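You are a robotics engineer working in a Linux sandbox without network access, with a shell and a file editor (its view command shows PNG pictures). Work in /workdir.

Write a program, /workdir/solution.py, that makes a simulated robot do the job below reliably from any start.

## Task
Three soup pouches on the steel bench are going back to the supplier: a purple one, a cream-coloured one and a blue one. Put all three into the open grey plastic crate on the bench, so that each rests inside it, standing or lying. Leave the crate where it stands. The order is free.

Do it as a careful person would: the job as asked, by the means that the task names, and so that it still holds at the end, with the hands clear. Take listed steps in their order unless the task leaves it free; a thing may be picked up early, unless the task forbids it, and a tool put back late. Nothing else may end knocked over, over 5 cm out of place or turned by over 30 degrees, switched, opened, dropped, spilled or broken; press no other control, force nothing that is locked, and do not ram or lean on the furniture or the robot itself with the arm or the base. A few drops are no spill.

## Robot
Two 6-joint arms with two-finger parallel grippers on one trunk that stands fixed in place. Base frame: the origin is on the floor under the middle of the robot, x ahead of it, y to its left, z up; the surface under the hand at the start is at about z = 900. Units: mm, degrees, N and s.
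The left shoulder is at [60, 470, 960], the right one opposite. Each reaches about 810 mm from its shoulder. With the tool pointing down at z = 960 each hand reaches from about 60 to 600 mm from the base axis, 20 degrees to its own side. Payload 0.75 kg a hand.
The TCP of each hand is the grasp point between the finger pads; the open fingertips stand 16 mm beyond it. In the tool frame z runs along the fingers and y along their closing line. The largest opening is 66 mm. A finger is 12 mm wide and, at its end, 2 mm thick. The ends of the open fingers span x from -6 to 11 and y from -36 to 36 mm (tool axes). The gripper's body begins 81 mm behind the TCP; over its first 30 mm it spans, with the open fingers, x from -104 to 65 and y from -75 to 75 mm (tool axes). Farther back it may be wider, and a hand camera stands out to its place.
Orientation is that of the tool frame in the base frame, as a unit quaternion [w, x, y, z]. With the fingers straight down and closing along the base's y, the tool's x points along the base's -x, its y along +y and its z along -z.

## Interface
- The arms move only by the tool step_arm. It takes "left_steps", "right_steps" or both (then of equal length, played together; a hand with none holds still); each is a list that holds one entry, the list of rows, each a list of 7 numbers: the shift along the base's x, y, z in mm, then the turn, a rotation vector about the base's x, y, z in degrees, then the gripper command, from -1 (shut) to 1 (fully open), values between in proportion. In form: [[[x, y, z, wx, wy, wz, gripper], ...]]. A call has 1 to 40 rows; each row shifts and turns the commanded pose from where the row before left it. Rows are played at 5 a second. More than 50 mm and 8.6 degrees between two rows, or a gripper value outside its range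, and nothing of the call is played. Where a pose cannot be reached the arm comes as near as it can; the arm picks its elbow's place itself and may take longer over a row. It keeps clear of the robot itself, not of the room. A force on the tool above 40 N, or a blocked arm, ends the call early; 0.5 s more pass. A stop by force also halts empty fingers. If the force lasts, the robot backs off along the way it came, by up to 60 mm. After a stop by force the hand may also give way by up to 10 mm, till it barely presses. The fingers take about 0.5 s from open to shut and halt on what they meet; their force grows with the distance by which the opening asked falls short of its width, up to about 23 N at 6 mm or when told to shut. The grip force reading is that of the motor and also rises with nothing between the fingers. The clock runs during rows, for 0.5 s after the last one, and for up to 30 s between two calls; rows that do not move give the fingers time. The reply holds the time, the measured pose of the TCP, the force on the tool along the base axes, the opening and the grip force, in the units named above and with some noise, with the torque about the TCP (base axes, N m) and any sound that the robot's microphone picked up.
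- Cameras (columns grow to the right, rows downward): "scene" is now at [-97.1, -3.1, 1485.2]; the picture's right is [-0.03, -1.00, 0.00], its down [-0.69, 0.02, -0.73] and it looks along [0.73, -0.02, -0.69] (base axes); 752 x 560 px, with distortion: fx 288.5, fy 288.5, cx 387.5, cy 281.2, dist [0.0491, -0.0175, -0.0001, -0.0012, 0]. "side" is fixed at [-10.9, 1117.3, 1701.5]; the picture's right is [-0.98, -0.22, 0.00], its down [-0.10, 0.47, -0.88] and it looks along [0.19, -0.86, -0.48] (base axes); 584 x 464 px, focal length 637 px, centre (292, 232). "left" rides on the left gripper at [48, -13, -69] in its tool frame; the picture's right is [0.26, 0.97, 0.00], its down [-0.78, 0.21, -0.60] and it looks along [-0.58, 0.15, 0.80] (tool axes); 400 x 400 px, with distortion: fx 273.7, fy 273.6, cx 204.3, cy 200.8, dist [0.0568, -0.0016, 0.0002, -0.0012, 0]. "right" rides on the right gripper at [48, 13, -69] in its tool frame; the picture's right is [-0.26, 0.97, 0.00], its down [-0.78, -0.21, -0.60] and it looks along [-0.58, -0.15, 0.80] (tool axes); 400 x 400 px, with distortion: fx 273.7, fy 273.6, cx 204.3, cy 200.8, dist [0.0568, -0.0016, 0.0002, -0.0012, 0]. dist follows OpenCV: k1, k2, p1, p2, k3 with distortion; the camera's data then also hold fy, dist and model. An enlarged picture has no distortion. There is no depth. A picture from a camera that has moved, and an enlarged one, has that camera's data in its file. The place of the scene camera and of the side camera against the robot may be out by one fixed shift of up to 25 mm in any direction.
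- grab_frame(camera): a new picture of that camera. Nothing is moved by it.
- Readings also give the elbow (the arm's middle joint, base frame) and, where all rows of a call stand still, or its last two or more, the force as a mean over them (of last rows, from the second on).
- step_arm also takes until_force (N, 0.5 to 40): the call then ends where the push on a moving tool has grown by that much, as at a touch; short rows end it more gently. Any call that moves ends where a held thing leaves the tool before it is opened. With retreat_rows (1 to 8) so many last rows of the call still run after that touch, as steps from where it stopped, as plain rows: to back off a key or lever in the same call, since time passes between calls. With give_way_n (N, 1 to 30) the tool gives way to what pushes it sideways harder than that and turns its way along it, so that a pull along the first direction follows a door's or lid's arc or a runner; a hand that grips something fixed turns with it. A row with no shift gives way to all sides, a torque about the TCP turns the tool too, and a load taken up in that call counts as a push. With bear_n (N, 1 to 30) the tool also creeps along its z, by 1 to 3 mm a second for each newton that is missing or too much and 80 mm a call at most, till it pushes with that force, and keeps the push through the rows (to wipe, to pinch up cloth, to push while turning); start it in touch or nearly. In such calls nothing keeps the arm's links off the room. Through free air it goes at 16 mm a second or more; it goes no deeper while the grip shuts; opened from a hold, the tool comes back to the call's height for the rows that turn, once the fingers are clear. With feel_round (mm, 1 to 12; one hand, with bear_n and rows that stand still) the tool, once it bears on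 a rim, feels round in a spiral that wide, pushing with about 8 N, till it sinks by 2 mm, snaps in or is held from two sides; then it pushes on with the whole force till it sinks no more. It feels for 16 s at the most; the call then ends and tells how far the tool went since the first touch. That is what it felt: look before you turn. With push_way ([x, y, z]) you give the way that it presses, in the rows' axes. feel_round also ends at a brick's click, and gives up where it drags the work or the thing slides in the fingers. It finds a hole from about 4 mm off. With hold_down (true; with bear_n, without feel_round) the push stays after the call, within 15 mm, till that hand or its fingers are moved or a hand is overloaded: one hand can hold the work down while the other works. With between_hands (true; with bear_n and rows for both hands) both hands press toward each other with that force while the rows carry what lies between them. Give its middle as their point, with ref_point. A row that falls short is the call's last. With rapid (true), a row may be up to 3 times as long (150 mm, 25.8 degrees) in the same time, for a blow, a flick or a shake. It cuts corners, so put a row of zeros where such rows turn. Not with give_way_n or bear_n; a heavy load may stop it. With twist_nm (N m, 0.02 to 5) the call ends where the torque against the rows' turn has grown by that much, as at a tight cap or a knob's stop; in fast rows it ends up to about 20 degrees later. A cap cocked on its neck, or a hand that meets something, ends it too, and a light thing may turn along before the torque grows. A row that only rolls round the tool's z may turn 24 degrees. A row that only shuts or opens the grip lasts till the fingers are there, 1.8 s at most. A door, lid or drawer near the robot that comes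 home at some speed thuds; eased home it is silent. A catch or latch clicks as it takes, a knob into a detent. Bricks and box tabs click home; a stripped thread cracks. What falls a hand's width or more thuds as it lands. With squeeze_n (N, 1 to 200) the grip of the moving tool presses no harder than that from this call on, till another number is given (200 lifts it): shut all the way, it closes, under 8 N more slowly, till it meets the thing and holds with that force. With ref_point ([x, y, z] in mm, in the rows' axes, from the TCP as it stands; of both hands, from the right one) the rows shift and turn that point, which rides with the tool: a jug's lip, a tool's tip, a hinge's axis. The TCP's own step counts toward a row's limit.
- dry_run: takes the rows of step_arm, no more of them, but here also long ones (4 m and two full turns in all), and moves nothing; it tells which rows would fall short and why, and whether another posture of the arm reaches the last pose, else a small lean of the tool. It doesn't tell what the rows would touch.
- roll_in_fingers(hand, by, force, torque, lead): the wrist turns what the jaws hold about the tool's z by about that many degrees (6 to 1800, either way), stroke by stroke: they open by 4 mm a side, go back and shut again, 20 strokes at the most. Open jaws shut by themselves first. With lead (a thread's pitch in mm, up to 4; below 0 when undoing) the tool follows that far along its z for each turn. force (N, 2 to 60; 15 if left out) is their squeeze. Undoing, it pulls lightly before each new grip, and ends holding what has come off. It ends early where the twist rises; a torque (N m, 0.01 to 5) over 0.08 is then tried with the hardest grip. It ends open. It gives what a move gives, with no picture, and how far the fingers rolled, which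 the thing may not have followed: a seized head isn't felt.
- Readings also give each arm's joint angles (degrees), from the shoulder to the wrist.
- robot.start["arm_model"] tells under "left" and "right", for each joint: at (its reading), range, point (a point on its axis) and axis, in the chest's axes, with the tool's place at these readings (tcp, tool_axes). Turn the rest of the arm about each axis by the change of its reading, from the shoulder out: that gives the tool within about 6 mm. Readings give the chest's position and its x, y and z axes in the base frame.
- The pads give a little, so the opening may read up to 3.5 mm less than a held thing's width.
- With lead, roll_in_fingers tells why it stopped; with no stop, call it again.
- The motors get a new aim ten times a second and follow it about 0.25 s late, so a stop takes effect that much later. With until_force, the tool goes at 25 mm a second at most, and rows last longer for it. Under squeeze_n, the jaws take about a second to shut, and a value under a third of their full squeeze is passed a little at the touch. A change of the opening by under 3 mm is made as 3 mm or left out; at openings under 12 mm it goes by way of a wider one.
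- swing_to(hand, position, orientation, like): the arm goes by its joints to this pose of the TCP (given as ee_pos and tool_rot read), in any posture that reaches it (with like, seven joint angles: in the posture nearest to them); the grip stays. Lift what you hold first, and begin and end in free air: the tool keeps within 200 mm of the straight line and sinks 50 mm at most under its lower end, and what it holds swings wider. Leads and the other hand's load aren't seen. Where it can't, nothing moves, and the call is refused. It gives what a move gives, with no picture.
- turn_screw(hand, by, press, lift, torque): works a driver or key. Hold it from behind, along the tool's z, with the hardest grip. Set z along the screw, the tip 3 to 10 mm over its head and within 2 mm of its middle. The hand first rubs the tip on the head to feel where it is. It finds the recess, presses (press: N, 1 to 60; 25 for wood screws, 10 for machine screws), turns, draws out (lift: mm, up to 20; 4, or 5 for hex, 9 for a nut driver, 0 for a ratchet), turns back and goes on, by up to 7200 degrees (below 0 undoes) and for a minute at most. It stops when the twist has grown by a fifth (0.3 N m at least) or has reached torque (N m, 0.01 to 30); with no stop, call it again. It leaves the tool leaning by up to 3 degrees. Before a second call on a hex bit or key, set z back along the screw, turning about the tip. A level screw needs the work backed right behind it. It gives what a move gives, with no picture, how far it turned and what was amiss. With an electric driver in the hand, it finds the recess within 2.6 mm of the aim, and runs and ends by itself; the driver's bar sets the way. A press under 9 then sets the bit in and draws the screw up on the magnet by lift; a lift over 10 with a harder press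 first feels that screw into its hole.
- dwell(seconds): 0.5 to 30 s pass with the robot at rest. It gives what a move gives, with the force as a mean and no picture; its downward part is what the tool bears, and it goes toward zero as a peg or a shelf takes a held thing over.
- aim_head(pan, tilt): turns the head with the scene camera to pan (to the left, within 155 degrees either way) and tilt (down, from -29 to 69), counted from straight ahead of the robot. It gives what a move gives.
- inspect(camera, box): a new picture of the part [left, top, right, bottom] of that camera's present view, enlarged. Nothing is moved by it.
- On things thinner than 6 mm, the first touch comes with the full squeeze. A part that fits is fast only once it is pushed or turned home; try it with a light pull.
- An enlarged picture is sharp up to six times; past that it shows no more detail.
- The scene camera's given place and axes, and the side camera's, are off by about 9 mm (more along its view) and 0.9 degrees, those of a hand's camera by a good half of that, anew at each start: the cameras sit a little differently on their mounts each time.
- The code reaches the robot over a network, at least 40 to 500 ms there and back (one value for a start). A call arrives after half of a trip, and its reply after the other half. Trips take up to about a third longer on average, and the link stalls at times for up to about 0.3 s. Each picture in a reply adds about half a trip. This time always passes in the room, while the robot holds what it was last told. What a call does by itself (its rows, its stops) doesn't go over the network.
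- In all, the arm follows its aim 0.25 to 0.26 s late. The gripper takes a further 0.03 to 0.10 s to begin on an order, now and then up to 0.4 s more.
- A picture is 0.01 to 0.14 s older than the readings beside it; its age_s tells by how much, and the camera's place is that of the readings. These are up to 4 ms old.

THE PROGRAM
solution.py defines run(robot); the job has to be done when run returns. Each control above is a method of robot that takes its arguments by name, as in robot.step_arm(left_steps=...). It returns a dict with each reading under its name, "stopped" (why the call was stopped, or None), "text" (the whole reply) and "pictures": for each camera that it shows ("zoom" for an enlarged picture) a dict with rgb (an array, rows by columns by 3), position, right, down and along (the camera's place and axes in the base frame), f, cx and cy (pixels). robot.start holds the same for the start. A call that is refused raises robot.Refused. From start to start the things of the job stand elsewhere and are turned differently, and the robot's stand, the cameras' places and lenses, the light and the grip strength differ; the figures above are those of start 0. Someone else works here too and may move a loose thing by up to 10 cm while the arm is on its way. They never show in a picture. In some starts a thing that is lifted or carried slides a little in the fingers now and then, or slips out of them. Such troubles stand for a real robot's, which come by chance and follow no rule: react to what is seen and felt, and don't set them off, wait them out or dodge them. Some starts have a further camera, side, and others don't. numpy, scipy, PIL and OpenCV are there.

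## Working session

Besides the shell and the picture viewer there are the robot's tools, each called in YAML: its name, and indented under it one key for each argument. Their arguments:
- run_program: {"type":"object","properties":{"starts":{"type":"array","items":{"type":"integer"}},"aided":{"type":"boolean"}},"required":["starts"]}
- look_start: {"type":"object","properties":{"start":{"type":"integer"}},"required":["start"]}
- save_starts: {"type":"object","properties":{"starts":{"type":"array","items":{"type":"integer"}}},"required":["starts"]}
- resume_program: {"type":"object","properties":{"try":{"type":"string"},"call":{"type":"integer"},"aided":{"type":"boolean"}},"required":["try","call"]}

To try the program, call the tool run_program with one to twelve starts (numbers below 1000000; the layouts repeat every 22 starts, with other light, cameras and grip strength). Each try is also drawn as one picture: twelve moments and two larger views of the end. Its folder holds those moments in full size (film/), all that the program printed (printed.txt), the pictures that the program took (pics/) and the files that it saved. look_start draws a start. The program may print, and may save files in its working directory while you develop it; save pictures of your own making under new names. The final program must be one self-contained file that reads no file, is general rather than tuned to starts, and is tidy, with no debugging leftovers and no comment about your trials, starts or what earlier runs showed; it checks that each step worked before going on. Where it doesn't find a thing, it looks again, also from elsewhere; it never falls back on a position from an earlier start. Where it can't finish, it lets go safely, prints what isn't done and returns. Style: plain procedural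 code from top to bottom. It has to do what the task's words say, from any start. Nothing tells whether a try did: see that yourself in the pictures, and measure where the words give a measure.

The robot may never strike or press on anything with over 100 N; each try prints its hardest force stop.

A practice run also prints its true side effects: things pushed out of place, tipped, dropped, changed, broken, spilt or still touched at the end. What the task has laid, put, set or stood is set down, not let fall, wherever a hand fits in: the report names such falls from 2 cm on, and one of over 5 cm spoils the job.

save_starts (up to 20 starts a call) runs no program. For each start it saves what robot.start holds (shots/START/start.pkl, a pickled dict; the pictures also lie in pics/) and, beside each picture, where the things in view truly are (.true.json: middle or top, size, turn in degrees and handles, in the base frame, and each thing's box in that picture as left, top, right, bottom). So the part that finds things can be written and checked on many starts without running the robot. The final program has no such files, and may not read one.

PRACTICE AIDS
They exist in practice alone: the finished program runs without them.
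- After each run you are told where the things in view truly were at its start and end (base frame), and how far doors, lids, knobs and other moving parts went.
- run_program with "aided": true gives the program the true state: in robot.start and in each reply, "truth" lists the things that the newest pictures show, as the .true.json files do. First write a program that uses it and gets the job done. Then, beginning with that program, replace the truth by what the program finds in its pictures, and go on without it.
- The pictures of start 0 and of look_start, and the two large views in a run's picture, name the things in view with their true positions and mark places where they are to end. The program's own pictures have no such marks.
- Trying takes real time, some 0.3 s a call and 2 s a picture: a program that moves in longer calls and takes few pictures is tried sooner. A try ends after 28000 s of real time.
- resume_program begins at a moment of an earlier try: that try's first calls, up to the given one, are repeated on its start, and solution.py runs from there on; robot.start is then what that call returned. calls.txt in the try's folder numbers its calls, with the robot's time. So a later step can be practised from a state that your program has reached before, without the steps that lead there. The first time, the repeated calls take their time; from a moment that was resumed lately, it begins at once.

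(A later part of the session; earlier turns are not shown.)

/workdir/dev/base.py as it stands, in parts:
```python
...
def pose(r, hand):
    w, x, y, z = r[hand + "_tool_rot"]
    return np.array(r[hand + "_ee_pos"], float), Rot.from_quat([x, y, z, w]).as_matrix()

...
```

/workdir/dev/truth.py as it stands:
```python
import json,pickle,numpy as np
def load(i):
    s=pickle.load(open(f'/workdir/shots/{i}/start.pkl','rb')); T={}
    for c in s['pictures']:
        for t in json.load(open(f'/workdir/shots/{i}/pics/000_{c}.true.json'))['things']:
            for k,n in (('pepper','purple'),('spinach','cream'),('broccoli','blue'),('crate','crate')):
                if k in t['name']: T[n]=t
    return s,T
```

```bash
cd /workdir; cat > dev/p1_head.py <<'EOF'
"""Stands the three soup pouches in the crate, one by one.

A pouch is pinched below the middle of its top seam. It hangs upright from the fingertips while
the tool leans in the pouch's plane, which gives the arm the reach to get over the crate's rim.

A hand's pose is [x, y, z, heading, lean]: the place of the fingertips, the compass direction
that the tool leans toward, and its angle from straight down. Lengths in mm, angles in radians.
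"""
import cv2
import numpy as np
from scipy.optimize import differential_evolution, minimize
from scipy.spatial.transform import Rotation

DEG = np.pi / 180
BENCH = 900.0
POUCH_SIZE = {"purple": (160.0, 200.0), "cream": (160.0, 200.0), "blue": (130.0, 186.0)}  # length, height
CRATE_OUTER = np.array([200.0, 150.0])  # half sizes at the rim
CRATE_INNER = np.array([184.0, 134.0])
CRATE_FLOOR = BENCH + 10
CRATE_RIM = BENCH + 170

TIP = 14.0  # the fingers touch a pouch this far beyond the TCP
GRIP_DEPTH = 42.0  # below the pouch's top edge
PICK_LEAN = 20 * DEG
SET_LEAN = 46 * DEG
SAG = 12.0  # how far a loaded arm may hang below its command
OPEN, SHUT = 1.0, -1.0


EOF
cat > dev/p3_motion.py <<'EOF'
# ---------------------------------------------------------------- moving an arm

def wrap(angle, period=2 * np.pi):
    return (angle + period / 2) % period - period / 2


def direction(heading):
    return np.stack([np.cos(heading), np.sin(heading)], -1)


def tool_frame(pose):
    """TCP and tool axes of a hand's pose."""
    out, up, lean = np.append(direction(pose[3]), 0), np.array([0, 0, 1.0]), pose[4]
    z = np.sin(lean) * out - np.cos(lean) * up
    x = -np.cos(lean) * out - np.sin(lean) * up
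    return pose[:3] - TIP * z, np.column_stack([x, np.cross(z, x), z])


def hand_pose(tcp, axes):
    """The inverse of tool_frame."""
    heading = np.arctan2(-axes[0, 1], axes[1, 1])
    lean = np.arctan2(axes[:2, 2] @ direction(heading), -axes[2, 2])
    return np.array([*(tcp + TIP * axes[:, 2]), heading, lean])


def read_frame(reply, hand):
    w, x, y, z = reply[hand + "_tool_rot"]
    return np.array(reply[hand + "_ee_pos"], float), Rotation.from_quat([x, y, z, w]).as_matrix()


def new_arm(start, hand):
    """The arm's build and what it was last told and last read."""
    joints = np.array(start["arm_model"][hand]["point"], float)
    frame = read_frame(start, hand)
    return {"hand": hand,
            "shoulder": np.array(start["chest position"]) + joints[1],
            "upper": np.linalg.norm(joints[3] - joints[1]),
            "fore": np.linalg.norm(joints[5] - joints[3]),
            "palm": np.linalg.norm(start["arm_model"][hand]["tcp"] - joints[5]) + TIP,
            "told": frame, "grip": OPEN,
            "pose": hand_pose(*frame), "width": start[hand + "_gripper_width"]}


def move(robot, arm, poses, grip=None, step=35.0, **limits):
    """Takes the hand through the poses, easing in and out. False if it was stopped on the way."""
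    hand = arm["hand"]
    if grip is not None:
        arm["grip"] = grip
    way = np.array([hand_pose(*arm["told"]), *poses], float)
    way[:, 3] = np.unwrap(way[:, 3])
    legs = np.diff(way, axis=0)
    spans = np.linalg.norm(legs[:, :3], axis=1) + 280 * np.linalg.norm(legs[:, 3:], axis=1) + 1e-6
    marks = np.append(0, np.cumsum(spans))
    count = int(np.ceil(1.5 * marks[-1] / step))
    share = np.arange(1, count + 1) / count
    rows = []
    tcp, axes = arm["told"]
    for mark in marks[-1] * share ** 2 * (3 - 2 * share):
        next_tcp, next_axes = tool_frame(np.array([np.interp(mark, marks, c) for c in way.T]))
        turn = Rotation.from_matrix(next_axes @ axes.T).as_rotvec(degrees=True)
        rows.append([*map(float, next_tcp - tcp), *map(float, turn), float(arm["grip"])])
        tcp, axes = next_tcp, next_axes
    rows += [[0.0] * 6 + [float(arm["grip"])]] * (1 if grip is None else 4)
    arm["told"] = tcp, axes
    for first in range(0, len(rows), 40):
        reply = robot.step_arm(**{hand + "_steps": [rows[first:first + 40]]}, **limits)
        frame = read_frame(reply, hand)
        arm["pose"], arm["width"] = hand_pose(*frame), reply[hand + "_gripper_width"]
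        note(robot, "move", arm, reply)
        if reply["stopped"]:
            arm["told"] = frame
            return False
    return True


def set_grip(robot, arm, grip):
    return move(robot, arm, [hand_pose(*arm["told"])], grip)


def settle(robot, arm, pose, within=3.0):
    """Makes up for the soft joints, till the readings agree with the pose."""
    for _ in range(3):
        error = np.append(pose[:3] - arm["pose"][:3], [0, 0])
        if np.linalg.norm(error) < within:
            break
        if not move(robot, arm, [hand_pose(*arm["told"]) + np.clip(error, -15, 15)]):
            return False
    return True


# ---------------------------------------------------------------- reach and clearance

def arm_posture(arm, poses):
    """Elbow and wrist at the poses, and the reach to spare (below 0: out of reach)."""
    lean = poses[..., 4:5]
    tool = np.concatenate([np.sin(lean) * direction(poses[..., 3]), -np.cos(lean)], -1)
    wrist = poses[..., :3] - arm["palm"] * tool
    span = wrist + [0, 0, SAG] - arm["shoulder"]
    length = np.linalg.norm(span, axis=-1)
    bearing = np.arctan2(span[..., 1], span[..., 0])
    bend = (arm["upper"] ** 2 + length ** 2 - arm["fore"] ** 2) / (2 * arm["upper"] * length)
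    rise = np.arcsin(span[..., 2] / length) + np.arccos(np.clip(bend, -1, 1))
    upper = arm["upper"] * np.concatenate([np.cos(rise)[..., None] * direction(bearing), np.sin(rise)[..., None]], -1)
    fore = (span - upper) / np.linalg.norm(span - upper, axis=-1, keepdims=True)
    wrist_bend = np.arccos(np.clip(np.sum(fore * tool, -1), -1, 1))
    spare = np.min([arm["upper"] + arm["fore"] - 12 - length,
                    300 * (122 * DEG - wrist_bend),
                    300 * (wrist_bend - 15 * DEG),
                    300 * (150 * DEG - abs(wrap(poses[..., 3] - bearing))),
                    np.hypot(span[..., 0], span[..., 1]) - 60], axis=0)
    return arm["shoulder"] + upper, wrist, spare


def columns(poses, parts):
    """Parts [ahead, aside, bottom, radius] about the poses, as upright columns [x, y, bottom, radius]."""
    ahead, aside, bottom, radius = np.moveaxis(parts, -1, 0)
    x, y, z, heading = (poses[..., k, None] for k in range(4))
    return np.stack(np.broadcast_arrays(x + ahead * np.cos(heading) - aside * np.sin(heading),
                                        y + ahead * np.sin(heading) + aside * np.cos(heading),
                                        z + bottom, radius), -1)


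def pouch_columns(name, poses, swing=0.0):
    """The pouch as it hangs from the poses, with room for its foot to swing."""
    length, height = POUCH_SIZE[name]
    ahead = np.linspace(-1, 1, 5) * (length / 2 - 10 + swing)
    bottom = np.full(5, GRIP_DEPTH - height - swing / 2)
    return columns(poses, np.column_stack([ahead, np.zeros(5), bottom, [10, 24, 29, 24, 10]]))


def arm_columns(arm, poses):
    """Fingers, rail, hand camera and links of the arm at the poses."""
    under, aside, back, radius = np.array([[0, -33, 10, 10], [0, 33, 10, 10], [28, -58, 110, 20],
                                           [28, 0, 110, 20], [28, 58, 110, 20], [55, 0, 95, 14]], float).T
    lean = poses[..., 4:5]
    parts = np.broadcast_arrays(-back * np.sin(lean) - under * np.cos(lean), aside,
                                back * np.cos(lean) - under * np.sin(lean) - radius, radius)
    elbow, wrist, _ = arm_posture(arm, poses)
    links = np.stack([(arm["shoulder"] + elbow) / 2, elbow, (2 * elbow + wrist) / 3, (elbow + 2 * wrist) / 3, wrist], -2)
    links = np.concatenate([links - [0, 0, 40], np.full(links.shape[:-1] + (1,), 35.0)], -1)
    return np.concatenate([columns(poses, np.stack(parts, -1)), links], -2)


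def in_crate_axes(crate, points):
    along = direction(crate[2])
    return (points[..., :2] - crate[:2]) @ np.array([along, [-along[1], along[0]]]).T


def gap(aside, above):
    return np.where((aside > 0) & (above > 0), np.hypot(aside, above), np.maximum(aside, above))


def pouch_gap(parts, name, place):
    """Least distance from the columns to a pouch that stands at [x, y, z of its foot, yaw]."""
    body = pouch_columns(name, place)[..., None, :, :]
    parts = parts[..., None, :]
    aside = np.hypot(parts[..., 0] - body[..., 0], parts[..., 1] - body[..., 1]) - parts[..., 3] - body[..., 3]
    return gap(aside, parts[..., 2] - place[..., 2, None, None] - POUCH_SIZE[name][1]).min((-1, -2))


def clearance(parts, crate, pouches):
    """Least distance from the columns to the crate's walls and to the standing pouches."""
    local = abs(in_crate_axes(crate, parts))
    outside = gap(local[..., 0] - CRATE_OUTER[0], local[..., 1] - CRATE_OUTER[1])
    aside = np.maximum(outside, (CRATE_INNER - local).min(-1)) - parts[..., 3]
    least = gap(aside, parts[..., 2] - CRATE_RIM).min(-1)
    for name, place in pouches.items():
        least = np.minimum(least, pouch_gap(parts, name, place))
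    return least


# ---------------------------------------------------------------- planning

def search(cost, bounds, rounds):
    """The least of a cost that takes many candidates at once, one to a row."""
    found = differential_evolution(lambda v: cost(np.atleast_2d(v.T)), bounds, popsize=16, maxiter=rounds, tol=1e-4,
                                   vectorized=True, updating="deferred", polish=False, seed=0)
    return found.x


def plan_pick(arm, name, place, crate, others):
    """The pose that grips the pouch, and what it costs."""
    z = place[2] + POUCH_SIZE[name][1] - GRIP_DEPTH
    poses = np.array([[*place[:2], z, wrap(place[3] + half), lean]
                      for half in (0, np.pi) for lean in np.arange(0, 46, 5) * DEG])
    bearing = np.arctan2(*(place[:2] - arm["shoulder"][:2])[::-1])
    spare = np.minimum(arm_posture(arm, poses)[2], arm_posture(arm, poses + [0, 0, GRIP_DEPTH + 20, 0, 0])[2])
    room = clearance(arm_columns(arm, poses), crate, others)
    cost = (10 * np.maximum(-spare, 0) + 3 * np.maximum(15 - room, 0)
            + 40 * abs(poses[:, 4] - PICK_LEAN) + 15 * abs(wrap(poses[:, 3] - bearing)))
    return poses[np.argmin(cost)], cost.min()


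def slot_poses(name, slots):
    """The poses over the rim and on the crate's floor for slots [x, y, heading, lean over the rim]."""
    hang = POUCH_SIZE[name][1] - GRIP_DEPTH
    over = np.insert(slots, 2, CRATE_RIM + 28 + hang, axis=-1)
    down = np.insert(slots, 2, CRATE_FLOOR + hang, axis=-1)
    down[..., 4] = np.minimum(down[..., 4], SET_LEAN)
    return over, down


def plan_slots(jobs, crate, pouches):
    """Places in the crate for the jobs (arm, name), in their order; gives the first job's slot and its room."""
    def judge(candidates):
        standing, rooms, effort = dict(pouches), [], 0
        for k, (arm, name) in enumerate(jobs):
            slot = candidates[:, 4 * k:4 * k + 4]
            standing.pop(name, None)
            over, down = slot_poses(name, slot)
            body = pouch_columns(name, down, swing=10)
            inside = (CRATE_INNER - abs(in_crate_axes(crate, body))).min(-1) - body[..., 3]
            before = over.copy()
            before[:, :2] -= 90 * direction(over[:, 3])
            rooms += [inside.min(-1), clearance(body, crate, standing),
                      clearance(arm_columns(arm, down), crate, standing) + 25]
            effort += 5 * np.maximum(-np.minimum(arm_posture(arm, over)[2], arm_posture(arm, down)[2]), 0)
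            effort += 12 * np.maximum(slot[:, 3] - SET_LEAN, 0) + 4 * abs(slot[:, 3] - SET_LEAN)
            effort += 0.3 * np.maximum(15 - clearance(pouch_columns(name, before), crate, standing), 0)
            standing[name] = np.column_stack([slot[:, :2], np.full(len(slot), CRATE_FLOOR), slot[:, 2]])
        rooms = np.array(rooms)
        return effort + 8 * np.log(np.exp(-np.minimum(rooms, 60) / 8).sum(0)), rooms[:2].min(0)

    bounds = []
    for arm, _ in jobs:
        bearing = np.arctan2(*(crate[:2] - arm["shoulder"][:2])[::-1])
        bounds += [(crate[0] - 170, crate[0] + 170), (crate[1] - 170, crate[1] + 170),
                   (bearing - 50 * DEG, bearing + 50 * DEG), (30 * DEG, 74 * DEG)]
    best = search(lambda v: judge(v)[0], bounds, 250)
    return best[:4], judge(best[None])[1][0]


def plan_carry(arm, name, start, goal, crate, others):
    """Two poses between start and goal that keep the pouch and the arm clear and within reach."""
    goal = np.array([*goal[:3], start[3] + wrap(goal[3] - start[3]), goal[4]])
    share = np.linspace(0, 1, 9)[1:, None]

    def judge(candidates):
        first, second = candidates[:, None, :5], candidates[:, None, 5:]
        way = np.concatenate([start + share * (first - start), first + share * (second - first),
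                              second + share * (goal - second)], 1)
        room = np.minimum(clearance(pouch_columns(name, way), crate, others),
                          clearance(arm_columns(arm, way), crate, others))
        spare = arm_posture(arm, way)[2]
        legs = np.diff(way, axis=1, prepend=np.broadcast_to(start, (len(way), 1, 5)))
        lengths = np.linalg.norm(legs * [1, 1, 1, 80, 120], axis=-1)
        crowding = np.maximum(40 - room, 0) ** 2 / 40
        backing = np.maximum(min(start[0], goal[0]) - way[..., 0], 0)
        cost = (lengths * (1 + crowding / 2 + backing / 40)).sum(1) + 8 * crowding.max(1) + 30 * np.maximum(-spare, 0).max(1)
        return cost, room.min(1)

    low = np.minimum(start, goal) - [120, 80, 0, 50 * DEG, 0]
    high = np.maximum(start, goal) + [20, 80, 55, 50 * DEG, 1 * DEG]
    best = search(lambda v: judge(v)[0], list(zip(low, high)) * 2, 120)
    return [best[:5], best[5:], goal], judge(best[None])[1][0]


EOF
cat > dev/plan_test.py <<'EOF'
import sys,time; sys.path.insert(0,'dev')
from truth import load
exec(open('dev/p1_head.py').read()+open('dev/p3_motion.py').read())
def f(p): return '('+' '.join('%d'%round(v) for v in [*p[:3],*np.degrees(p[3:])])+')'
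for i in map(int,sys.argv[1:]):
    s,T=load(i); c=T['crate']; crate=np.array([*c['centre'][:2],c['yaw']*DEG])
    P={n:np.array([*T[n]['centre'][:2],BENCH,T[n]['yaw']*DEG]) for n in POUCH_SIZE}
    arms={h:new_arm(s,h) for h in('left','right')}
    jobs=[(arms['left' if P[n][1]>crate[1] else 'right'],n) for n in P]
    jobs.sort(key=lambda j:np.linalg.norm(P[j[1]][:2]-j[0]['shoulder'][:2]))
    print('start',i)
    while jobs:
        t=time.time()
        slot,room=plan_slots(jobs,crate,P); arm,n=jobs.pop(0); place=P.pop(n); t1=time.time()
        pick,cost=plan_pick(arm,n,place,crate,P); over,down=slot_poses(n,slot)
        way,r2=plan_carry(arm,n,pick+[0,0,30,0,0],over,crate,P)
        print('  ',n[:4],f(pick),'%.0f'%cost,*map(f,way),'slotroom %.0f wayroom %.0f'%(room,r2),'%.1fs %.1fs'%(t1-t,time.time()-t1))
        P[n]=np.array([*slot[:2],CRATE_FLOOR,slot[2]])
EOF
(python3 dev/plan_test.py $(seq 0 10) > dev/o1.txt &  python3 dev/plan_test.py $(seq 11 21) > dev/o2.txt; wait); cat dev/o1.txt dev/o2.txt
```

```text
start 0
   blue (317 420 1044 6 20) 4 (368 283 1166 -21 32) (372 89 1266 -40 48) (369 -67 1242 -64 59) slotroom 57 wayroom 39 2.4s 3.4s
   purp (242 235 1058 -95 20) 11 (257 191 1264 -70 35) (257 24 1275 -80 48) (268 -72 1256 -86 57) slotroom 40 wayroom 39 1.3s 3.8s
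   crea (366 -429 1058 -14 20) 6 (424 -292 1267 17 39) (464 -160 1269 52 52) (485 -93 1256 69 58) slotroom 45 wayroom 39 0.2s 4.4s
start 1
   crea (372 -485 1058 -70 20) 18 (408 -368 1262 -7 32) (418 -294 1275 6 36) (429 -208 1256 21 41) slotroom 47 wayroom 39 2.5s 3.9s
   blue (447 321 1044 -7 20) 4 (426 244 1281 -26 37) (401 111 1290 -41 47) (368 -67 1242 -63 59) slotroom 49 wayroom 39 1.2s 3.4s
   purp (354 166 1058 9 20) 14 (396 157 1259 -5 43) (422 83 1281 -25 54) (467 -47 1256 -65 72) slotroom 44 wayroom 39 0.2s 4.2s
start 2
   blue (411 377 1044 -107 20) 24 (500 392 1213 -79 42) (522 248 1297 -54 58) (502 35 1242 -58 61) slotroom 56 wayroom 35 2.4s 4.3s
   crea (423 -394 1058 73 20) 16 (455 -288 1262 21 37) (464 -212 1277 23 42) (476 -117 1256 26 49) slotroom 48 wayroom 39 1.3s 4.0s
   purp (396 253 1058 -3 20) 8 (396 242 1257 -10 36) (396 113 1303 -51 49) (403 17 1256 -80 57) slotroom 42 wayroom 38 0.2s 4.5s
start 3
   crea (414 -448 1058 79 20) 20 (495 -294 1266 25 41) (523 -182 1271 27 51) (536 -138 1256 27 55) slotroom 37 wayroom 39 2.6s 4.2s
   purp (409 298 1058 39 20) 17 (379 96 1267 -11 50) (374 5 1271 -32 59) (373 -117 1256 -54 73) slotroom 35 wayroom 38 1.4s 4.7s
   blue (466 454 1044 -86 20) 22 (441 113 1254 -50 52) (436 -12 1254 -41 62) (433 -48 1242 -39 65) slotroom 34 wayroom 34 0.2s 4.7s
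start 4
   blue (328 356 1044 -44 20) 5 (350 222 1281 -27 42) (359 132 1290 -36 50) (386 -129 1242 -64 74) slotroom 41 wayroom 39 2.3s 3.1s
   crea (395 -447 1058 -3 20) 2 (422 -420 1257 7 33) (432 -357 1279 12 38) (447 -255 1256 22 46) slotroom 46 wayroom 39 1.2s 2.2s
   purp (420 131 1058 -17 20) 7 (439 109 1265 -11 53) (452 -33 1271 -38 71) (453 -69 1256 -43 74) slotroom 32 wayroom 31 0.2s 4.0s
start 5
   blue (389 349 1044 24 20) 12 (335 292 1272 11 33) (334 241 1293 2 36) (334 -57 1242 -64 54) slotroom 46 wayroom 39 2.7s 4.4s
   crea (479 -343 1058 -6 20) 6 (482 -264 1263 7 39) (483 -183 1275 15 48) (486 -113 1256 19 53) slotroom 42 wayroom 39 1.4s 4.6s
   purp (425 223 1058 4 20) 10 (442 147 1263 -6 50) (449 64 1275 -13 63) (456 -3 1256 -17 72) slotroom 42 wayroom 39 0.2s 4.7s
start 6
   blue (344 486 1044 -85 20) 23 (391 376 1280 -54 35) (387 259 1291 -54 42) (385 -65 1242 -63 62) slotroom 43 wayroom 39 2.7s 3.9s
   crea (415 -370 1058 -30 20) 12 (489 -265 1264 3 43) (513 -181 1274 14 53) (535 -115 1256 22 58) slotroom 39 wayroom 39 1.5s 4.7s
   purp (402 267 1058 -31 20) 0 (444 143 1266 -13 52) (470 39 1270 -17 67) (481 -6 1256 -19 74) slotroom 35 wayroom 38 0.2s 4.6s
start 7
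   purp (271 341 1058 -97 20) 17 (331 173 1266 -41 39) (344 54 1271 -39 49) (353 -5 1256 -38 53) slotroom 45 wayroom 39 2.6s 4.4s
   crea (381 -441 1058 92 20) 23 (407 -342 1267 79 34) (461 -158 1269 59 47) (478 -97 1256 53 51) slotroom 46 wayroom 39 1.4s 4.3s
   blue (430 359 1044 -4 20) 3 (360 85 1295 -29 56) (317 -81 1293 -41 72) (317 -103 1242 -33 71) slotroom 46 wayroom 38 0.2s 4.3s
start 8
   blue (410 394 1044 -96 20) 22 (429 270 1281 -50 37) (418 125 1289 -40 47) (406 -10 1242 -34 57) slotroom 43 wayroom 39 2.6s 4.3s
   purp (381 185 1058 -6 20) 9 (441 173 1258 -1 47) (478 102 1280 -15 60) (534 -3 1256 -38 74) slotroom 39 wayroom 39 1.2s 4.7s
   crea (557 -352 1058 2 20) 3 (494 -238 1266 11 43) (458 -143 1269 15 49) (449 -114 1256 14 50) slotroom 34 wayroom 34 0.2s 4.2s
start 9
   blue (394 471 1044 -72 20) 19 (430 232 1283 -39 48) (430 100 1284 -34 59) (429 -58 1242 -27 73) slotroom 48 wayroom 40 2.4s 4.0s
   crea (384 -382 1058 -33 20) 13 (430 -314 1262 -7 35) (449 -241 1276 0 41) (469 -167 1256 6 47) slotroom 45 wayroom 39 1.3s 4.0s
   purp (385 175 1058 -22 20) 5 (347 113 1259 -22 43) (317 4 1308 -47 58) (316 -103 1256 -77 65) slotroom 45 wayroom 38 0.2s 4.8s
start 10
   crea (329 -410 1058 -8 20) 5 (377 -305 1264 6 32) (394 -232 1275 12 36) (412 -151 1256 19 41) slotroom 48 wayroom 39 2.6s 4.3s
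   blue (430 389 1044 -52 20) 10 (451 312 1281 -38 37) (452 164 1290 -49 48) (451 4 1242 -62 58) slotroom 54 wayroom 39 1.4s 4.4s
   purp (396 223 1058 8 20) 12 (369 215 1257 -11 35) (350 91 1303 -54 47) (350 -9 1256 -83 55) slotroom 42 wayroom 38 0.1s 3.8s
start 11
   purp (368 219 1058 -117 20) 20 (376 173 1267 -83 41) (405 -14 1269 -40 63) (410 -45 1256 -34 67) slotroom 32 wayroom 39 2.5s 4.0s
   crea (442 -344 1058 87 20) 18 (473 -337 1259 35 34) (480 -181 1274 27 46) (480 -147 1256 27 46) slotroom 25 wayroom 25 1.3s 3.9s
   blue (515 394 1044 3 20) 3 (523 123 1254 -24 58) (528 9 1254 -39 70) (529 -26 1242 -44 74) slotroom 32 wayroom 35 0.2s 4.0s
start 12
   blue (378 359 1044 5 20) 6 (378 349 1267 4 30) (378 308 1291 -4 33) (383 0 1242 -69 51) slotroom 48 wayroom 39 2.4s 4.3s
   crea (444 -398 1058 -58 20) 18 (450 -273 1265 1 38) (449 -189 1272 13 44) (448 -123 1256 21 46) slotroom 46 wayroom 39 1.3s 4.8s
   purp (484 263 1058 -14 20) 3 (480 253 1256 -7 39) (480 185 1282 -23 48) (479 38 1256 -61 60) slotroom 46 wayroom 39 0.1s 4.7s
start 13
   blue (366 295 1044 -54 20) 6 (473 291 1160 -44 37) (545 174 1272 -48 58) (525 -4 1242 -47 69) slotroom 45 wayroom 37 2.5s 4.7s
   crea (451 -475 1058 -67 20) 17 (466 -331 1266 -6 35) (475 -250 1271 8 41) (483 -172 1256 23 46) slotroom 50 wayroom 39 1.3s 4.7s
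   purp (380 180 1058 0 20) 22 (387 233 1235 -15 36) (380 109 1295 -42 52) (430 -29 1256 -79 68) slotroom 36 wayroom 32 0.2s 3.2s
start 14
   crea (399 -391 1058 -37 20) 13 (445 -293 1263 7 36) (454 -213 1275 11 42) (462 -144 1256 16 46) slotroom 43 wayroom 39 2.5s 4.0s
   blue (428 399 1044 -57 20) 12 (446 305 1282 -49 37) (391 116 1291 -58 49) (311 -115 1242 -71 63) slotroom 42 wayroom 39 1.4s 4.1s
   purp (364 194 1058 -127 20) 22 (366 164 1267 -91 44) (395 -13 1269 -29 70) (398 -43 1256 -20 74) slotroom 35 wayroom 37 0.2s 4.0s
start 15
   crea (372 -379 1058 101 20) 22 (394 -271 1263 24 36) (394 -186 1275 15 41) (393 -116 1256 9 46) slotroom 45 wayroom 39 2.7s 4.3s
   blue (445 381 1044 -105 20) 24 (525 329 1236 -66 47) (535 244 1297 -54 59) (516 -31 1242 -56 73) slotroom 52 wayroom 39 1.3s 4.2s
   purp (415 244 1058 -10 20) 6 (371 150 1264 1 46) (361 64 1274 -9 57) (359 -14 1256 -17 66) slotroom 37 wayroom 39 0.2s 4.0s
start 16
   crea (303 -330 1058 -29 20) 15 (322 -316 1253 1 30) (329 -259 1279 6 33) (340 -150 1256 18 40) slotroom 48 wayroom 38 2.7s 3.9s
   blue (402 385 1044 52 20) 17 (380 327 1281 8 33) (380 173 1290 -23 40) (380 5 1242 -63 49) slotroom 54 wayroom 39 1.4s 4.8s
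   purp (372 231 1058 25 20) 16 (318 215 1258 -13 33) (280 94 1303 -52 42) (280 -7 1256 -83 46) slotroom 42 wayroom 38 0.1s 4.3s
start 17
   blue (383 379 1044 52 20) 18 (407 352 1277 14 40) (436 263 1294 5 48) (533 -9 1242 -30 74) slotroom 44 wayroom 39 2.8s 4.0s
   crea (411 -451 1058 -39 20) 11 (495 -251 1267 5 48) (519 -152 1268 12 57) (531 -116 1256 15 60) slotroom 36 wayroom 37 1.4s 4.7s
   purp (438 265 1058 2 20) 8 (396 145 1263 -16 44) (388 77 1285 -39 52) (382 -75 1256 -83 70) slotroom 44 wayroom 39 0.2s 4.6s
start 18
   crea (348 -441 1058 -37 20) 11 (393 -297 1266 -3 36) (407 -212 1270 4 42) (418 -156 1256 8 46) slotroom 48 wayroom 39 2.8s 3.7s
   blue (403 372 1044 41 20) 15 (423 277 1282 -8 42) (401 65 1287 -17 61) (384 -47 1242 -22 69) slotroom 44 wayroom 39 1.3s 4.8s
   purp (338 165 1058 -99 20) 13 (301 169 1260 -106 36) (265 -14 1287 -86 53) (265 -102 1256 -77 60) slotroom 46 wayroom 37 0.1s 4.1s
start 19
   blue (390 513 1044 12 20) 1 (387 407 1179 -51 26) (387 242 1272 -39 31) (387 112 1242 -30 36) slotroom 45 wayroom 39 2.6s 3.3s
   crea (338 -276 1058 115 20) 21 (390 -158 1263 28 51) (411 -52 1274 15 65) (423 5 1256 11 73) slotroom 41 wayroom 39 1.4s 4.8s
   purp (501 358 1058 -98 20) 22 (518 328 1256 -54 44) (529 241 1286 -54 56) (556 74 1256 -65 72) slotroom 46 wayroom 39 0.2s 5.0s
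start 20
   crea (367 -400 1058 93 20) 21 (430 -278 1265 43 39) (469 -156 1275 37 50) (496 -66 1256 35 58) slotroom 54 wayroom 39 2.8s 4.9s
   purp (294 251 1058 -90 20) 12 (308 210 1251 -43 36) (310 153 1280 -46 41) (348 -61 1256 -59 59) slotroom 34 wayroom 36 1.5s 4.3s
   blue (510 388 1044 -78 20) 18 (428 162 1253 -37 42) (401 55 1254 -29 50) (393 25 1242 -29 51) slotroom 31 wayroom 31 0.2s 5.1s
start 21
   purp (402 316 1058 -16 20) 2 (393 243 1264 -22 34) (388 137 1275 -45 42) (384 23 1256 -72 51) slotroom 48 wayroom 39 2.8s 3.8s
   blue (454 440 1044 -19 20) 4 (473 235 1253 -41 47) (482 115 1256 -61 59) (489 26 1242 -77 67) slotroom 47 wayroom 39 1.4s 3.5s
   crea (439 -275 1058 0 20) 19 (441 -329 1186 5 28) (441 -257 1281 11 37) (440 -121 1256 21 45) slotroom 46 wayroom 32 0.1s 3.0s
```

```bash
cd /workdir; cat > dev/aided_main.py <<'EOF'
import pickle
LOG = []; LAST = {}; CUR = [None]
KEYS = (("pepper", "purple"), ("spinach", "cream"), ("broccoli", "blue"), ("crate", "crate"))
def upd(reply):
    for t in reply.get("truth") or []:
        for k, n in KEYS:
            if k in t["name"]: LAST[n] = t
def f(p): return '(' + ' '.join('%d' % round(v) for v in [*p[:3], *np.degrees(p[3:])]) + ')'
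def note(robot, tag, arm, reply):
    upd(reply)
    if reply["stopped"]: print("      STOP", reply["stopped"][:110])
    LAST["reply"] = reply
def show(tag, arm):
    t = LAST[CUR[0]]; p = arm["pose"]; d = np.array(t["centre"]) - p[:3]; h = direction(p[3])
    print("    %-8s t%.0f" % (tag, LAST["reply"]["time"]), f(p), "told", f(hand_pose(*arm["told"])), "w", arm["width"], "| ahead %.0f aside %.0f down %.0f dyaw %.0f tilt" % (d[:2] @ h, d[1] * h[0] - d[0] * h[1], -d[2], wrap(t["yaw"] - p[3] / DEG, 180)), t["tilt"], t["foot_top_z"], "Fz", LAST["reply"][arm["hand"] + "_force"][2])
def snap(robot, tag, cam, arm=None, box=None):
    r = robot.grab_frame(camera=cam) if box is None else robot.inspect(camera=cam, box=box)
    upd(r)
    pic = r["pictures"][cam if box is None else "zoom"]
    LOG.append({"tag": tag, "name": CUR[0], "cam": cam, "pic": pic, "truth": {k: v for k, v in LAST.items() if k != "reply"}, "pose": None if arm is None else arm["pose"].copy(), "width": None if arm is None else arm["width"]})
    return pic
def zoom(robot, tag, c, P, mm, arm=None):
    d = np.array(P) - c["position"]; z = d @ c["along"]
    u = c["cx"] + c["f"] * d @ c["right"] / z; v = c["cy"] + c["f"] * d @ c["down"] / z; h = mm * c["f"] / z
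    snap(robot, tag, "scene", arm, [int(max(0, u - h * 1.34)), int(max(0, v - h)), int(min(752, u + h * 1.34)), int(min(560, v + h))])
def true_place(n):
    t = LAST[n]; return np.array([*t["centre"][:2], t["foot_top_z"][0], t["yaw"] * DEG])
def park(robot, arm):
    side = np.sign(arm["shoulder"][1])
    goal = np.array([*(arm["shoulder"][:2] + [170, 130 * side]), 1220, side * 35 * DEG, 20 * DEG])
    up = arm["pose"].copy(); up[2] = max(up[2], 1190); up[4] = max(up[4], 15 * DEG)
    move(robot, arm, [up, goal], step=45)
def run(robot):
    try: run2(robot)
    finally: pickle.dump(LOG, open("log.pkl", "wb"))
def run2(robot):
    s = robot.start; upd(s)
    arms = {h: new_arm(s, h) for h in ("left", "right")}
    for a in arms.values(): park(robot, a)
    robot.aim_head(pan=0, tilt=45)
    c = snap(robot, "scene0", "scene")
    crate = true_place("crate")[[0, 1, 3]]
    P = {n: true_place(n) for n in POUCH_SIZE}
    for n in P: CUR[0] = n; zoom(robot, "zoom", c, LAST[n]["centre"], 170)
    CUR[0] = "crate"; zoom(robot, "zoomcrate", c, LAST["crate"]["centre"], 280)
    jobs = [(arms['left' if P[n][1] > crate[1] else 'right'], n) for n in P]
    jobs.sort(key=lambda j: np.linalg.norm(P[j[1]][:2] - j[0]['shoulder'][:2]))
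    tries = 0
    while jobs and tries < 7:
        tries += 1
        snap(robot, "scene", "scene")
        P = {n: true_place(n) for n in POUCH_SIZE}; crate = true_place("crate")[[0, 1, 3]]
        arm, n = jobs[0]; CUR[0] = n; hand = arm["hand"]
        if LAST[n]["tilt"] > 20: print("toppled", n); jobs.pop(0); continue
        others = {k: v for k, v in P.items() if k != n}
        print(n)
        for k in range(3):
            place = true_place(n)
            pick, cost = plan_pick(arm, n, place, crate, others)
            look = pick + [*(-60 * direction(pick[3])), GRIP_DEPTH + 40, 0, 0]; look[4] = 0; look[2] = max(look[2], 1130)
            while arm_posture(arm, look)[2] < 0:
                d = arm["shoulder"][:2] - look[:2]; look[:2] += 5 * d / np.linalg.norm(d)
            move(robot, arm, [look], OPEN, step=45); show("look", arm); snap(robot, "look", hand, arm)
            if np.linalg.norm(true_place(n)[:2] - place[:2]) > 5: print("   MOVED", place, true_place(n)); continue
            pre = pick + [0, 0, GRIP_DEPTH + 18, 0, 0]
            move(robot, arm, [pre]); settle(robot, arm, pre); show("pre", arm); snap(robot, "pre", hand, arm)
            if np.linalg.norm(true_place(n)[:2] - place[:2]) > 5: print("   MOVED LATE", place, true_place(n)); continue
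            break
        move(robot, arm, [hand_pose(*arm["told"]) + pick - pre], step=20); show("down", arm); snap(robot, "down", hand, arm)
        set_grip(robot, arm, SHUT); show("shut", arm)
        slot, room = plan_slots(jobs, crate, P); over, down = slot_poses(n, slot)
        start = pick + [0, 0, 30, 0, 0]
        way, r2 = plan_carry(arm, n, start, over, crate, others)
        ok = move(robot, arm, [start + [0, 0, 8, 0, 0]], step=15); show("lift", arm)
        for k, w in enumerate(way):
            if not ok or arm["width"] < 1: break
            ok = move(robot, arm, [w + [0, 0, SAG, 0, 0]], step=30); show("way%d" % k, arm)
        if not ok or arm["width"] < 1:
            print("   LOST"); set_grip(robot, arm, OPEN); show("lost", arm); park(robot, arm); continue
        settle(robot, arm, over); show("over", arm); snap(robot, "over", "scene", arm); snap(robot, "held", hand, arm)
        off = hand_pose(*arm["told"]) - arm["pose"]; off[3:] = 0
        mid = down + [0, 0, 60, 0, 0]; mid[4] = min(over[4], down[4] + 6 * DEG)
        move(robot, arm, [mid + off, down + off + [0, 0, 35, 0, 0]], step=20); show("low", arm); snap(robot, "low", "scene", arm); snap(robot, "heldlow", hand, arm)
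        move(robot, arm, [down + off + [0, 0, -25, 0, 0]], step=8, until_force=4); show("touch", arm)
        set_grip(robot, arm, (arm["width"] + 10) / 33 - 1); show("ajar", arm)
        set_grip(robot, arm, 0.3); show("open", arm)
        up = hand_pose(*arm["told"]) + [*(-25 * direction(down[3])), 85, 0, 0]; up[4] = over[4]
        move(robot, arm, [up], step=20); show("up", arm)
        back = up + [*(-150 * direction(down[3])), 40, 0, 0]; back[4] = SET_LEAN
        move(robot, arm, [back], OPEN); park(robot, arm)
        jobs.pop(0)
    snap(robot, "end", "scene")
EOF
cat dev/p1_head.py dev/p3_motion.py dev/aided_main.py > solution.py
```

```text
(no output)
```

run_program:
  starts: [4,10]
  aided: true

```text
start 4: the program ran to its end; ended at 202 s after 90 calls; force stops 1, the hardest at 40 N; side effects: broccoli soup pouch was let fall 4 cm into its place; picture: runs/006_start4/film.png
truly, at the start (base frame, mm): pepper bisque pouch middle [420.0, 131.0, 1000.0], turned -17.0 degrees; returns crate middle [442.0, -156.0, 985.0], turned -89.0 degrees; spinach soup pouch middle [395.0, -447.0, 1000.0], turned 177.0 degrees; broccoli soup pouch middle [328.0, 356.0, 993.0], turned 136.0 degrees; sponge middle [578.0, -490.0, 916.0]; thermometer key middle [580.0, 420.0, 919.0], slid to -0.0 (shut 0.0, open 2.0); probe thermometer middle [580.0, 330.0, 909.0], turned -90.0 degrees; tub lid middle [595.0, 570.0, 904.0], turned -90.0 degrees; print key middle [699.0, 465.0, 954.0], slid to -0.0 (shut 0.0, open 2.0); soup kettle heat dial middle [668.0, -320.0, 952.0], turned to 140.0 degrees (shut 210.0, open 0.0)
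truly, at the end (base frame, mm): pepper bisque pouch middle [401.0, -30.0, 1012.0], turned -49.0 degrees; returns crate middle [442.0, -156.0, 985.0], turned -89.0 degrees; spinach soup pouch middle [440.0, -232.0, 1012.0], turned -141.0 degrees; broccoli soup pouch middle [344.0, -69.0, 1005.0], turned 116.0 degrees
truly, parts that move: thermometer key slides from 0 (shut) to 2 (open) mm: -0 at the start, -0 to -0 on the way, -0 at the end; print key slides from 0 (shut) to 2 (open) mm: -0 at the start, -0 to -0 on the way, -0 at the end; soup kettle heat dial turns from 210 (shut) to 0 (open) degrees: 140 at the start, 140 to 140 on the way, 140 at the end; printer switch turns from -24 (shut) to 24 (open) degrees: -24 at the start, -24 to -24 on the way, -24 at the end; feed key slides from 0 (shut) to 2 (open) mm: -0 at the start, -0 to -0 on the way, -0 at the end; top bench drawer unit drawer slides from 0 (shut) to 635 (open) mm: 0 at the start, 0 to 0 on the way, 0 at the end
     t128 (436 -231 1082 36 45) told (436 -231 1085 36 44) w 43.2 | ahead 2 aside -3 down 70 dyaw 3 tilt 0 [912.0, 1112.0] Fz 3.7
    up       t130 (418 -243 1162 36 46) told (416 -245 1170 36 46) w 43.2 | ahead 24 aside -4 down 150 dyaw 3 tilt 0 [912.0, 1112.0] Fz -8.1
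purple
    look     t146 (356 155 1153 -17 2) told (356 156 1140 -17 0) w 65.7 | ahead 68 aside -5 down 153 dyaw -0 tilt 0 [900.0, 1100.0] Fz -17.9
    pre      t150 (419 129 1118 -17 20) told (417 137 1120 -17 20) w 65.7 | ahead 0 aside 2 down 118 dyaw 0 tilt 0 [900.0, 1100.0] Fz 12.2
    down     t152 (416 133 1058 -18 20) told (417 137 1060 -17 20) w 65.7 | ahead 4 aside -1 down 58 dyaw 1 tilt 0 [900.0, 1100.0] Fz 7.0
    shut     t155 (417 134 1059 -17 20) told (417 137 1060 -17 20) w 13.3 | ahead 4 aside -7 down 58 dyaw 1 tilt 3 [900.0, 1103.0] Fz -0.6
    lift     t161 (420 130 1102 -17 21) told (420 131 1096 -17 20) w 13.1 | ahead 5 aside -7 down 58 dyaw 0 tilt 3 [942.0, 1145.0] Fz -17.8
    way0     t166 (435 107 1281 -15 50) told (434 112 1276 -15 50) w 12.7 | ahead 5 aside -8 down 61 dyaw -2 tilt 2 [1119.0, 1321.0] Fz -9.5
    way1     t170 (457 -36 1279 -44 69) told (455 -28 1284 -43 69) w 12.6 | ahead 8 aside -8 down 55 dyaw -1 tilt 1 [1122.0, 1325.0] Fz -13.9
    way2     t172 (456 -80 1262 -48 73) told (452 -74 1268 -48 74) w 12.6 | ahead 12 aside -8 down 54 dyaw -1 tilt 4 [1102.0, 1313.0] Fz -20.5
      STOP stopped in row 2 (left hand): the force on the tool passed its limit at 40 N (the readings are from after the 
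    over     t174 (459 -86 1221 -48 71) told (459 -86 1221 -48 71) w 12.6 | ahead 9 aside -7 down 54 dyaw -1 tilt 1 [1065.0, 1268.0] Fz 2.7
    low      t179 (449 -72 1100 -48 46) told (452 -74 1103 -48 46) w 12.6 | ahead -16 aside -9 down 58 dyaw -2 tilt 24 [917.0, 1166.0] Fz -16.9
      STOP stopped in row 3 (left hand): the force on the tool changed by as much as was asked; the commanded pose now li
    touch    t181 (448 -71 1095 -48 45) told (448 -71 1095 -48 45) w 12.6 | ahead -16 aside -10 down 58 dyaw -2 tilt 25 [912.0, 1161.0] Fz -17.9
    ajar     t183 (449 -72 1099 -48 46) told (448 -71 1095 -48 45) w 22.6 | ahead -63 aside -7 down 87 dyaw -1 tilt 0 [912.0, 1112.0] Fz -10.0
    open     t185 (450 -72 1100 -48 46) told (448 -71 1095 -48 45) w 42.6 | ahead -64 aside -8 down 88 dyaw -1 tilt 0 [912.0, 1112.0] Fz 1.5
    up       t190 (438 -59 1174 -48 74) told (432 -53 1180 -48 74) w 42.6 | ahead -46 aside -8 down 162 dyaw -1 tilt 0 [912.0, 1112.0] Fz 4.7

start 10: the program ran to its end; ended at 169 s after 87 calls; force stops 0; side effects: pepper bisque pouch was let fall 3 cm into its place; broccoli soup pouch was let fall 3 cm into its place; picture: runs/006_start10/film.png
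truly, at the start (base frame, mm): pepper bisque pouch middle [396.0, 223.0, 1000.0], turned 8.0 degrees; returns crate middle [412.0, -52.0, 985.0], turned 90.0 degrees; spinach soup pouch middle [329.0, -410.0, 1000.0], turned -8.0 degrees; broccoli soup pouch middle [430.0, 389.0, 993.0], turned 128.0 degrees; thermometer key middle [580.0, 470.0, 919.0], slid to -0.0 (shut 0.0, open 2.0); sponge middle [578.0, -440.0, 916.0]; probe thermometer middle [580.0, 380.0, 909.0], turned -90.0 degrees; tub lid middle [595.0, 620.0, 904.0], turned -90.0 degrees; printer switch middle [670.0, 430.0, 918.0], turned to -24.0 degrees (shut -24.0, open 24.0); feed key middle [699.0, 445.0, 954.0], slid to -0.0 (shut 0.0, open 2.0)
truly, at the end (base frame, mm): pepper bisque pouch middle [347.0, 30.0, 1012.0], turned -62.0 degrees; returns crate middle [412.0, -52.0, 985.0], turned 90.0 degrees; spinach soup pouch middle [414.0, -150.0, 1012.0], turned 19.0 degrees; broccoli soup pouch middle [442.0, 26.0, 1005.0], turned 114.0 degrees
truly, parts that move: thermometer key slides from 0 (shut) to 2 (open) mm: -0 at the start, -0 to -0 on the way, -0 at the end; printer switch turns from -24 (shut) to 24 (open) degrees: -24 at the start, -24 to -24 on the way, -24 at the end; feed key slides from 0 (shut) to 2 (open) mm: -0 at the start, -0 to -0 on the way, -0 at the end; soup kettle heat dial turns from 210 (shut) to 0 (open) degrees: 140 at the start, 140 to 140 on the way, 140 at the end; print key slides from 0 (shut) to 2 (open) mm: -0 at the start, -0 to -0 on the way, -0 at the end; top bench drawer unit drawer slides from 0 (shut) to 635 (open) mm: 0 at the start, 0 to 0 on the way, 0 at the end; shop scale tare button slides from 0 (shut) to 2 (open) mm: -0 at the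 start, -0 to -0 on the way, -0 at the end
 59 dyaw -1 tilt 3 [935.0, 1128.0] Fz -5.7
    ajar     t98 (450 8 1093 -63 45) told (450 9 1090 -63 45) w 22.0 | ahead -19 aside 1 down 88 dyaw -3 tilt 0 [912.0, 1098.0] Fz -9.7
    open     t100 (449 8 1094 -63 45) told (450 9 1090 -63 45) w 42.9 | ahead -20 aside 2 down 89 dyaw -3 tilt 0 [912.0, 1098.0] Fz -6.3
    up       t103 (444 24 1167 -63 58) told (439 31 1175 -63 59) w 42.9 | ahead -3 aside -1 down 162 dyaw -3 tilt 0 [912.0, 1098.0] Fz 9.3
purple
    look     t119 (336 216 1153 8 1) told (337 215 1140 8 0) w 66.0 | ahead 61 aside -1 down 153 dyaw -0 tilt 0 [900.0, 1100.0] Fz -15.3
    pre      t122 (395 222 1118 8 20) told (393 227 1116 8 20) w 66.0 | ahead 1 aside 1 down 118 dyaw 0 tilt 0 [900.0, 1100.0] Fz 11.9
    down     t124 (394 224 1059 8 20) told (393 227 1056 8 20) w 66.0 | ahead 2 aside -1 down 59 dyaw 0 tilt 0 [900.0, 1100.0] Fz 7.6
    shut     t126 (393 224 1059 8 20) told (393 227 1056 8 20) w 14.5 | ahead 2 aside 6 down 58 dyaw -1 tilt 2 [899.0, 1102.0] Fz 1.4
    lift     t132 (394 223 1102 8 21) told (396 223 1096 8 20) w 14.5 | ahead 3 aside 5 down 58 dyaw -1 tilt 2 [943.0, 1145.0] Fz -15.2
    way0     t136 (371 211 1290 -14 37) told (371 214 1283 -14 37) w 14.3 | ahead 5 aside 3 down 63 dyaw -4 tilt 2 [1126.0, 1328.0] Fz -29.3
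    way1     t141 (353 72 1324 -52 50) told (350 79 1323 -52 51) w 14.3 | ahead 4 aside 3 down 60 dyaw -4 tilt 2 [1162.0, 1366.0] Fz 0.6
    way2     t144 (353 -5 1269 -76 51) told (350 -1 1268 -77 51) w 14.3 | ahead 0 aside 1 down 54 dyaw -5 tilt 3 [1113.0, 1317.0] Fz -28.2
    over     t147 (341 9 1280 -77 51) told (340 14 1280 -77 51) w 14.3 | ahead 0 aside 0 down 54 dyaw -4 tilt 3 [1124.0, 1328.0] Fz -28.4
    low      t151 (349 4 1100 -77 46) told (349 5 1103 -77 46) w 14.3 | ahead -1 aside 3 down 53 dyaw -2 tilt 6 [940.0, 1155.0] Fz -13.1
      STOP stopped in row 3 (left hand): the force on the tool changed by as much as was asked; the commanded pose now li
    touch    t152 (349 5 1099 -77 46) told (349 5 1099 -77 46) w 14.3 | ahead -2 aside 3 down 53 dyaw -2 tilt 6 [939.0, 1153.0] Fz -0.6
    ajar     t154 (350 3 1099 -77 46) told (349 5 1099 -77 46) w 24.2 | ahead -27 aside 4 down 87 dyaw 15 tilt 0 [912.0, 1112.0] Fz 6.0
    open     t155 (350 3 1099 -77 46) told (349 5 1099 -77 46) w 43.1 | ahead -27 aside 3 down 87 dyaw 15 tilt 0 [912.0, 1112.0] Fz -1.8
    up       t158 (346 23 1171 -77 51) told (343 29 1184 -77 51) w 43.1 | ahead -7 aside 2 down 159 dyaw 15 tilt 0 [912.0, 1112.0] Fz -9.6
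```

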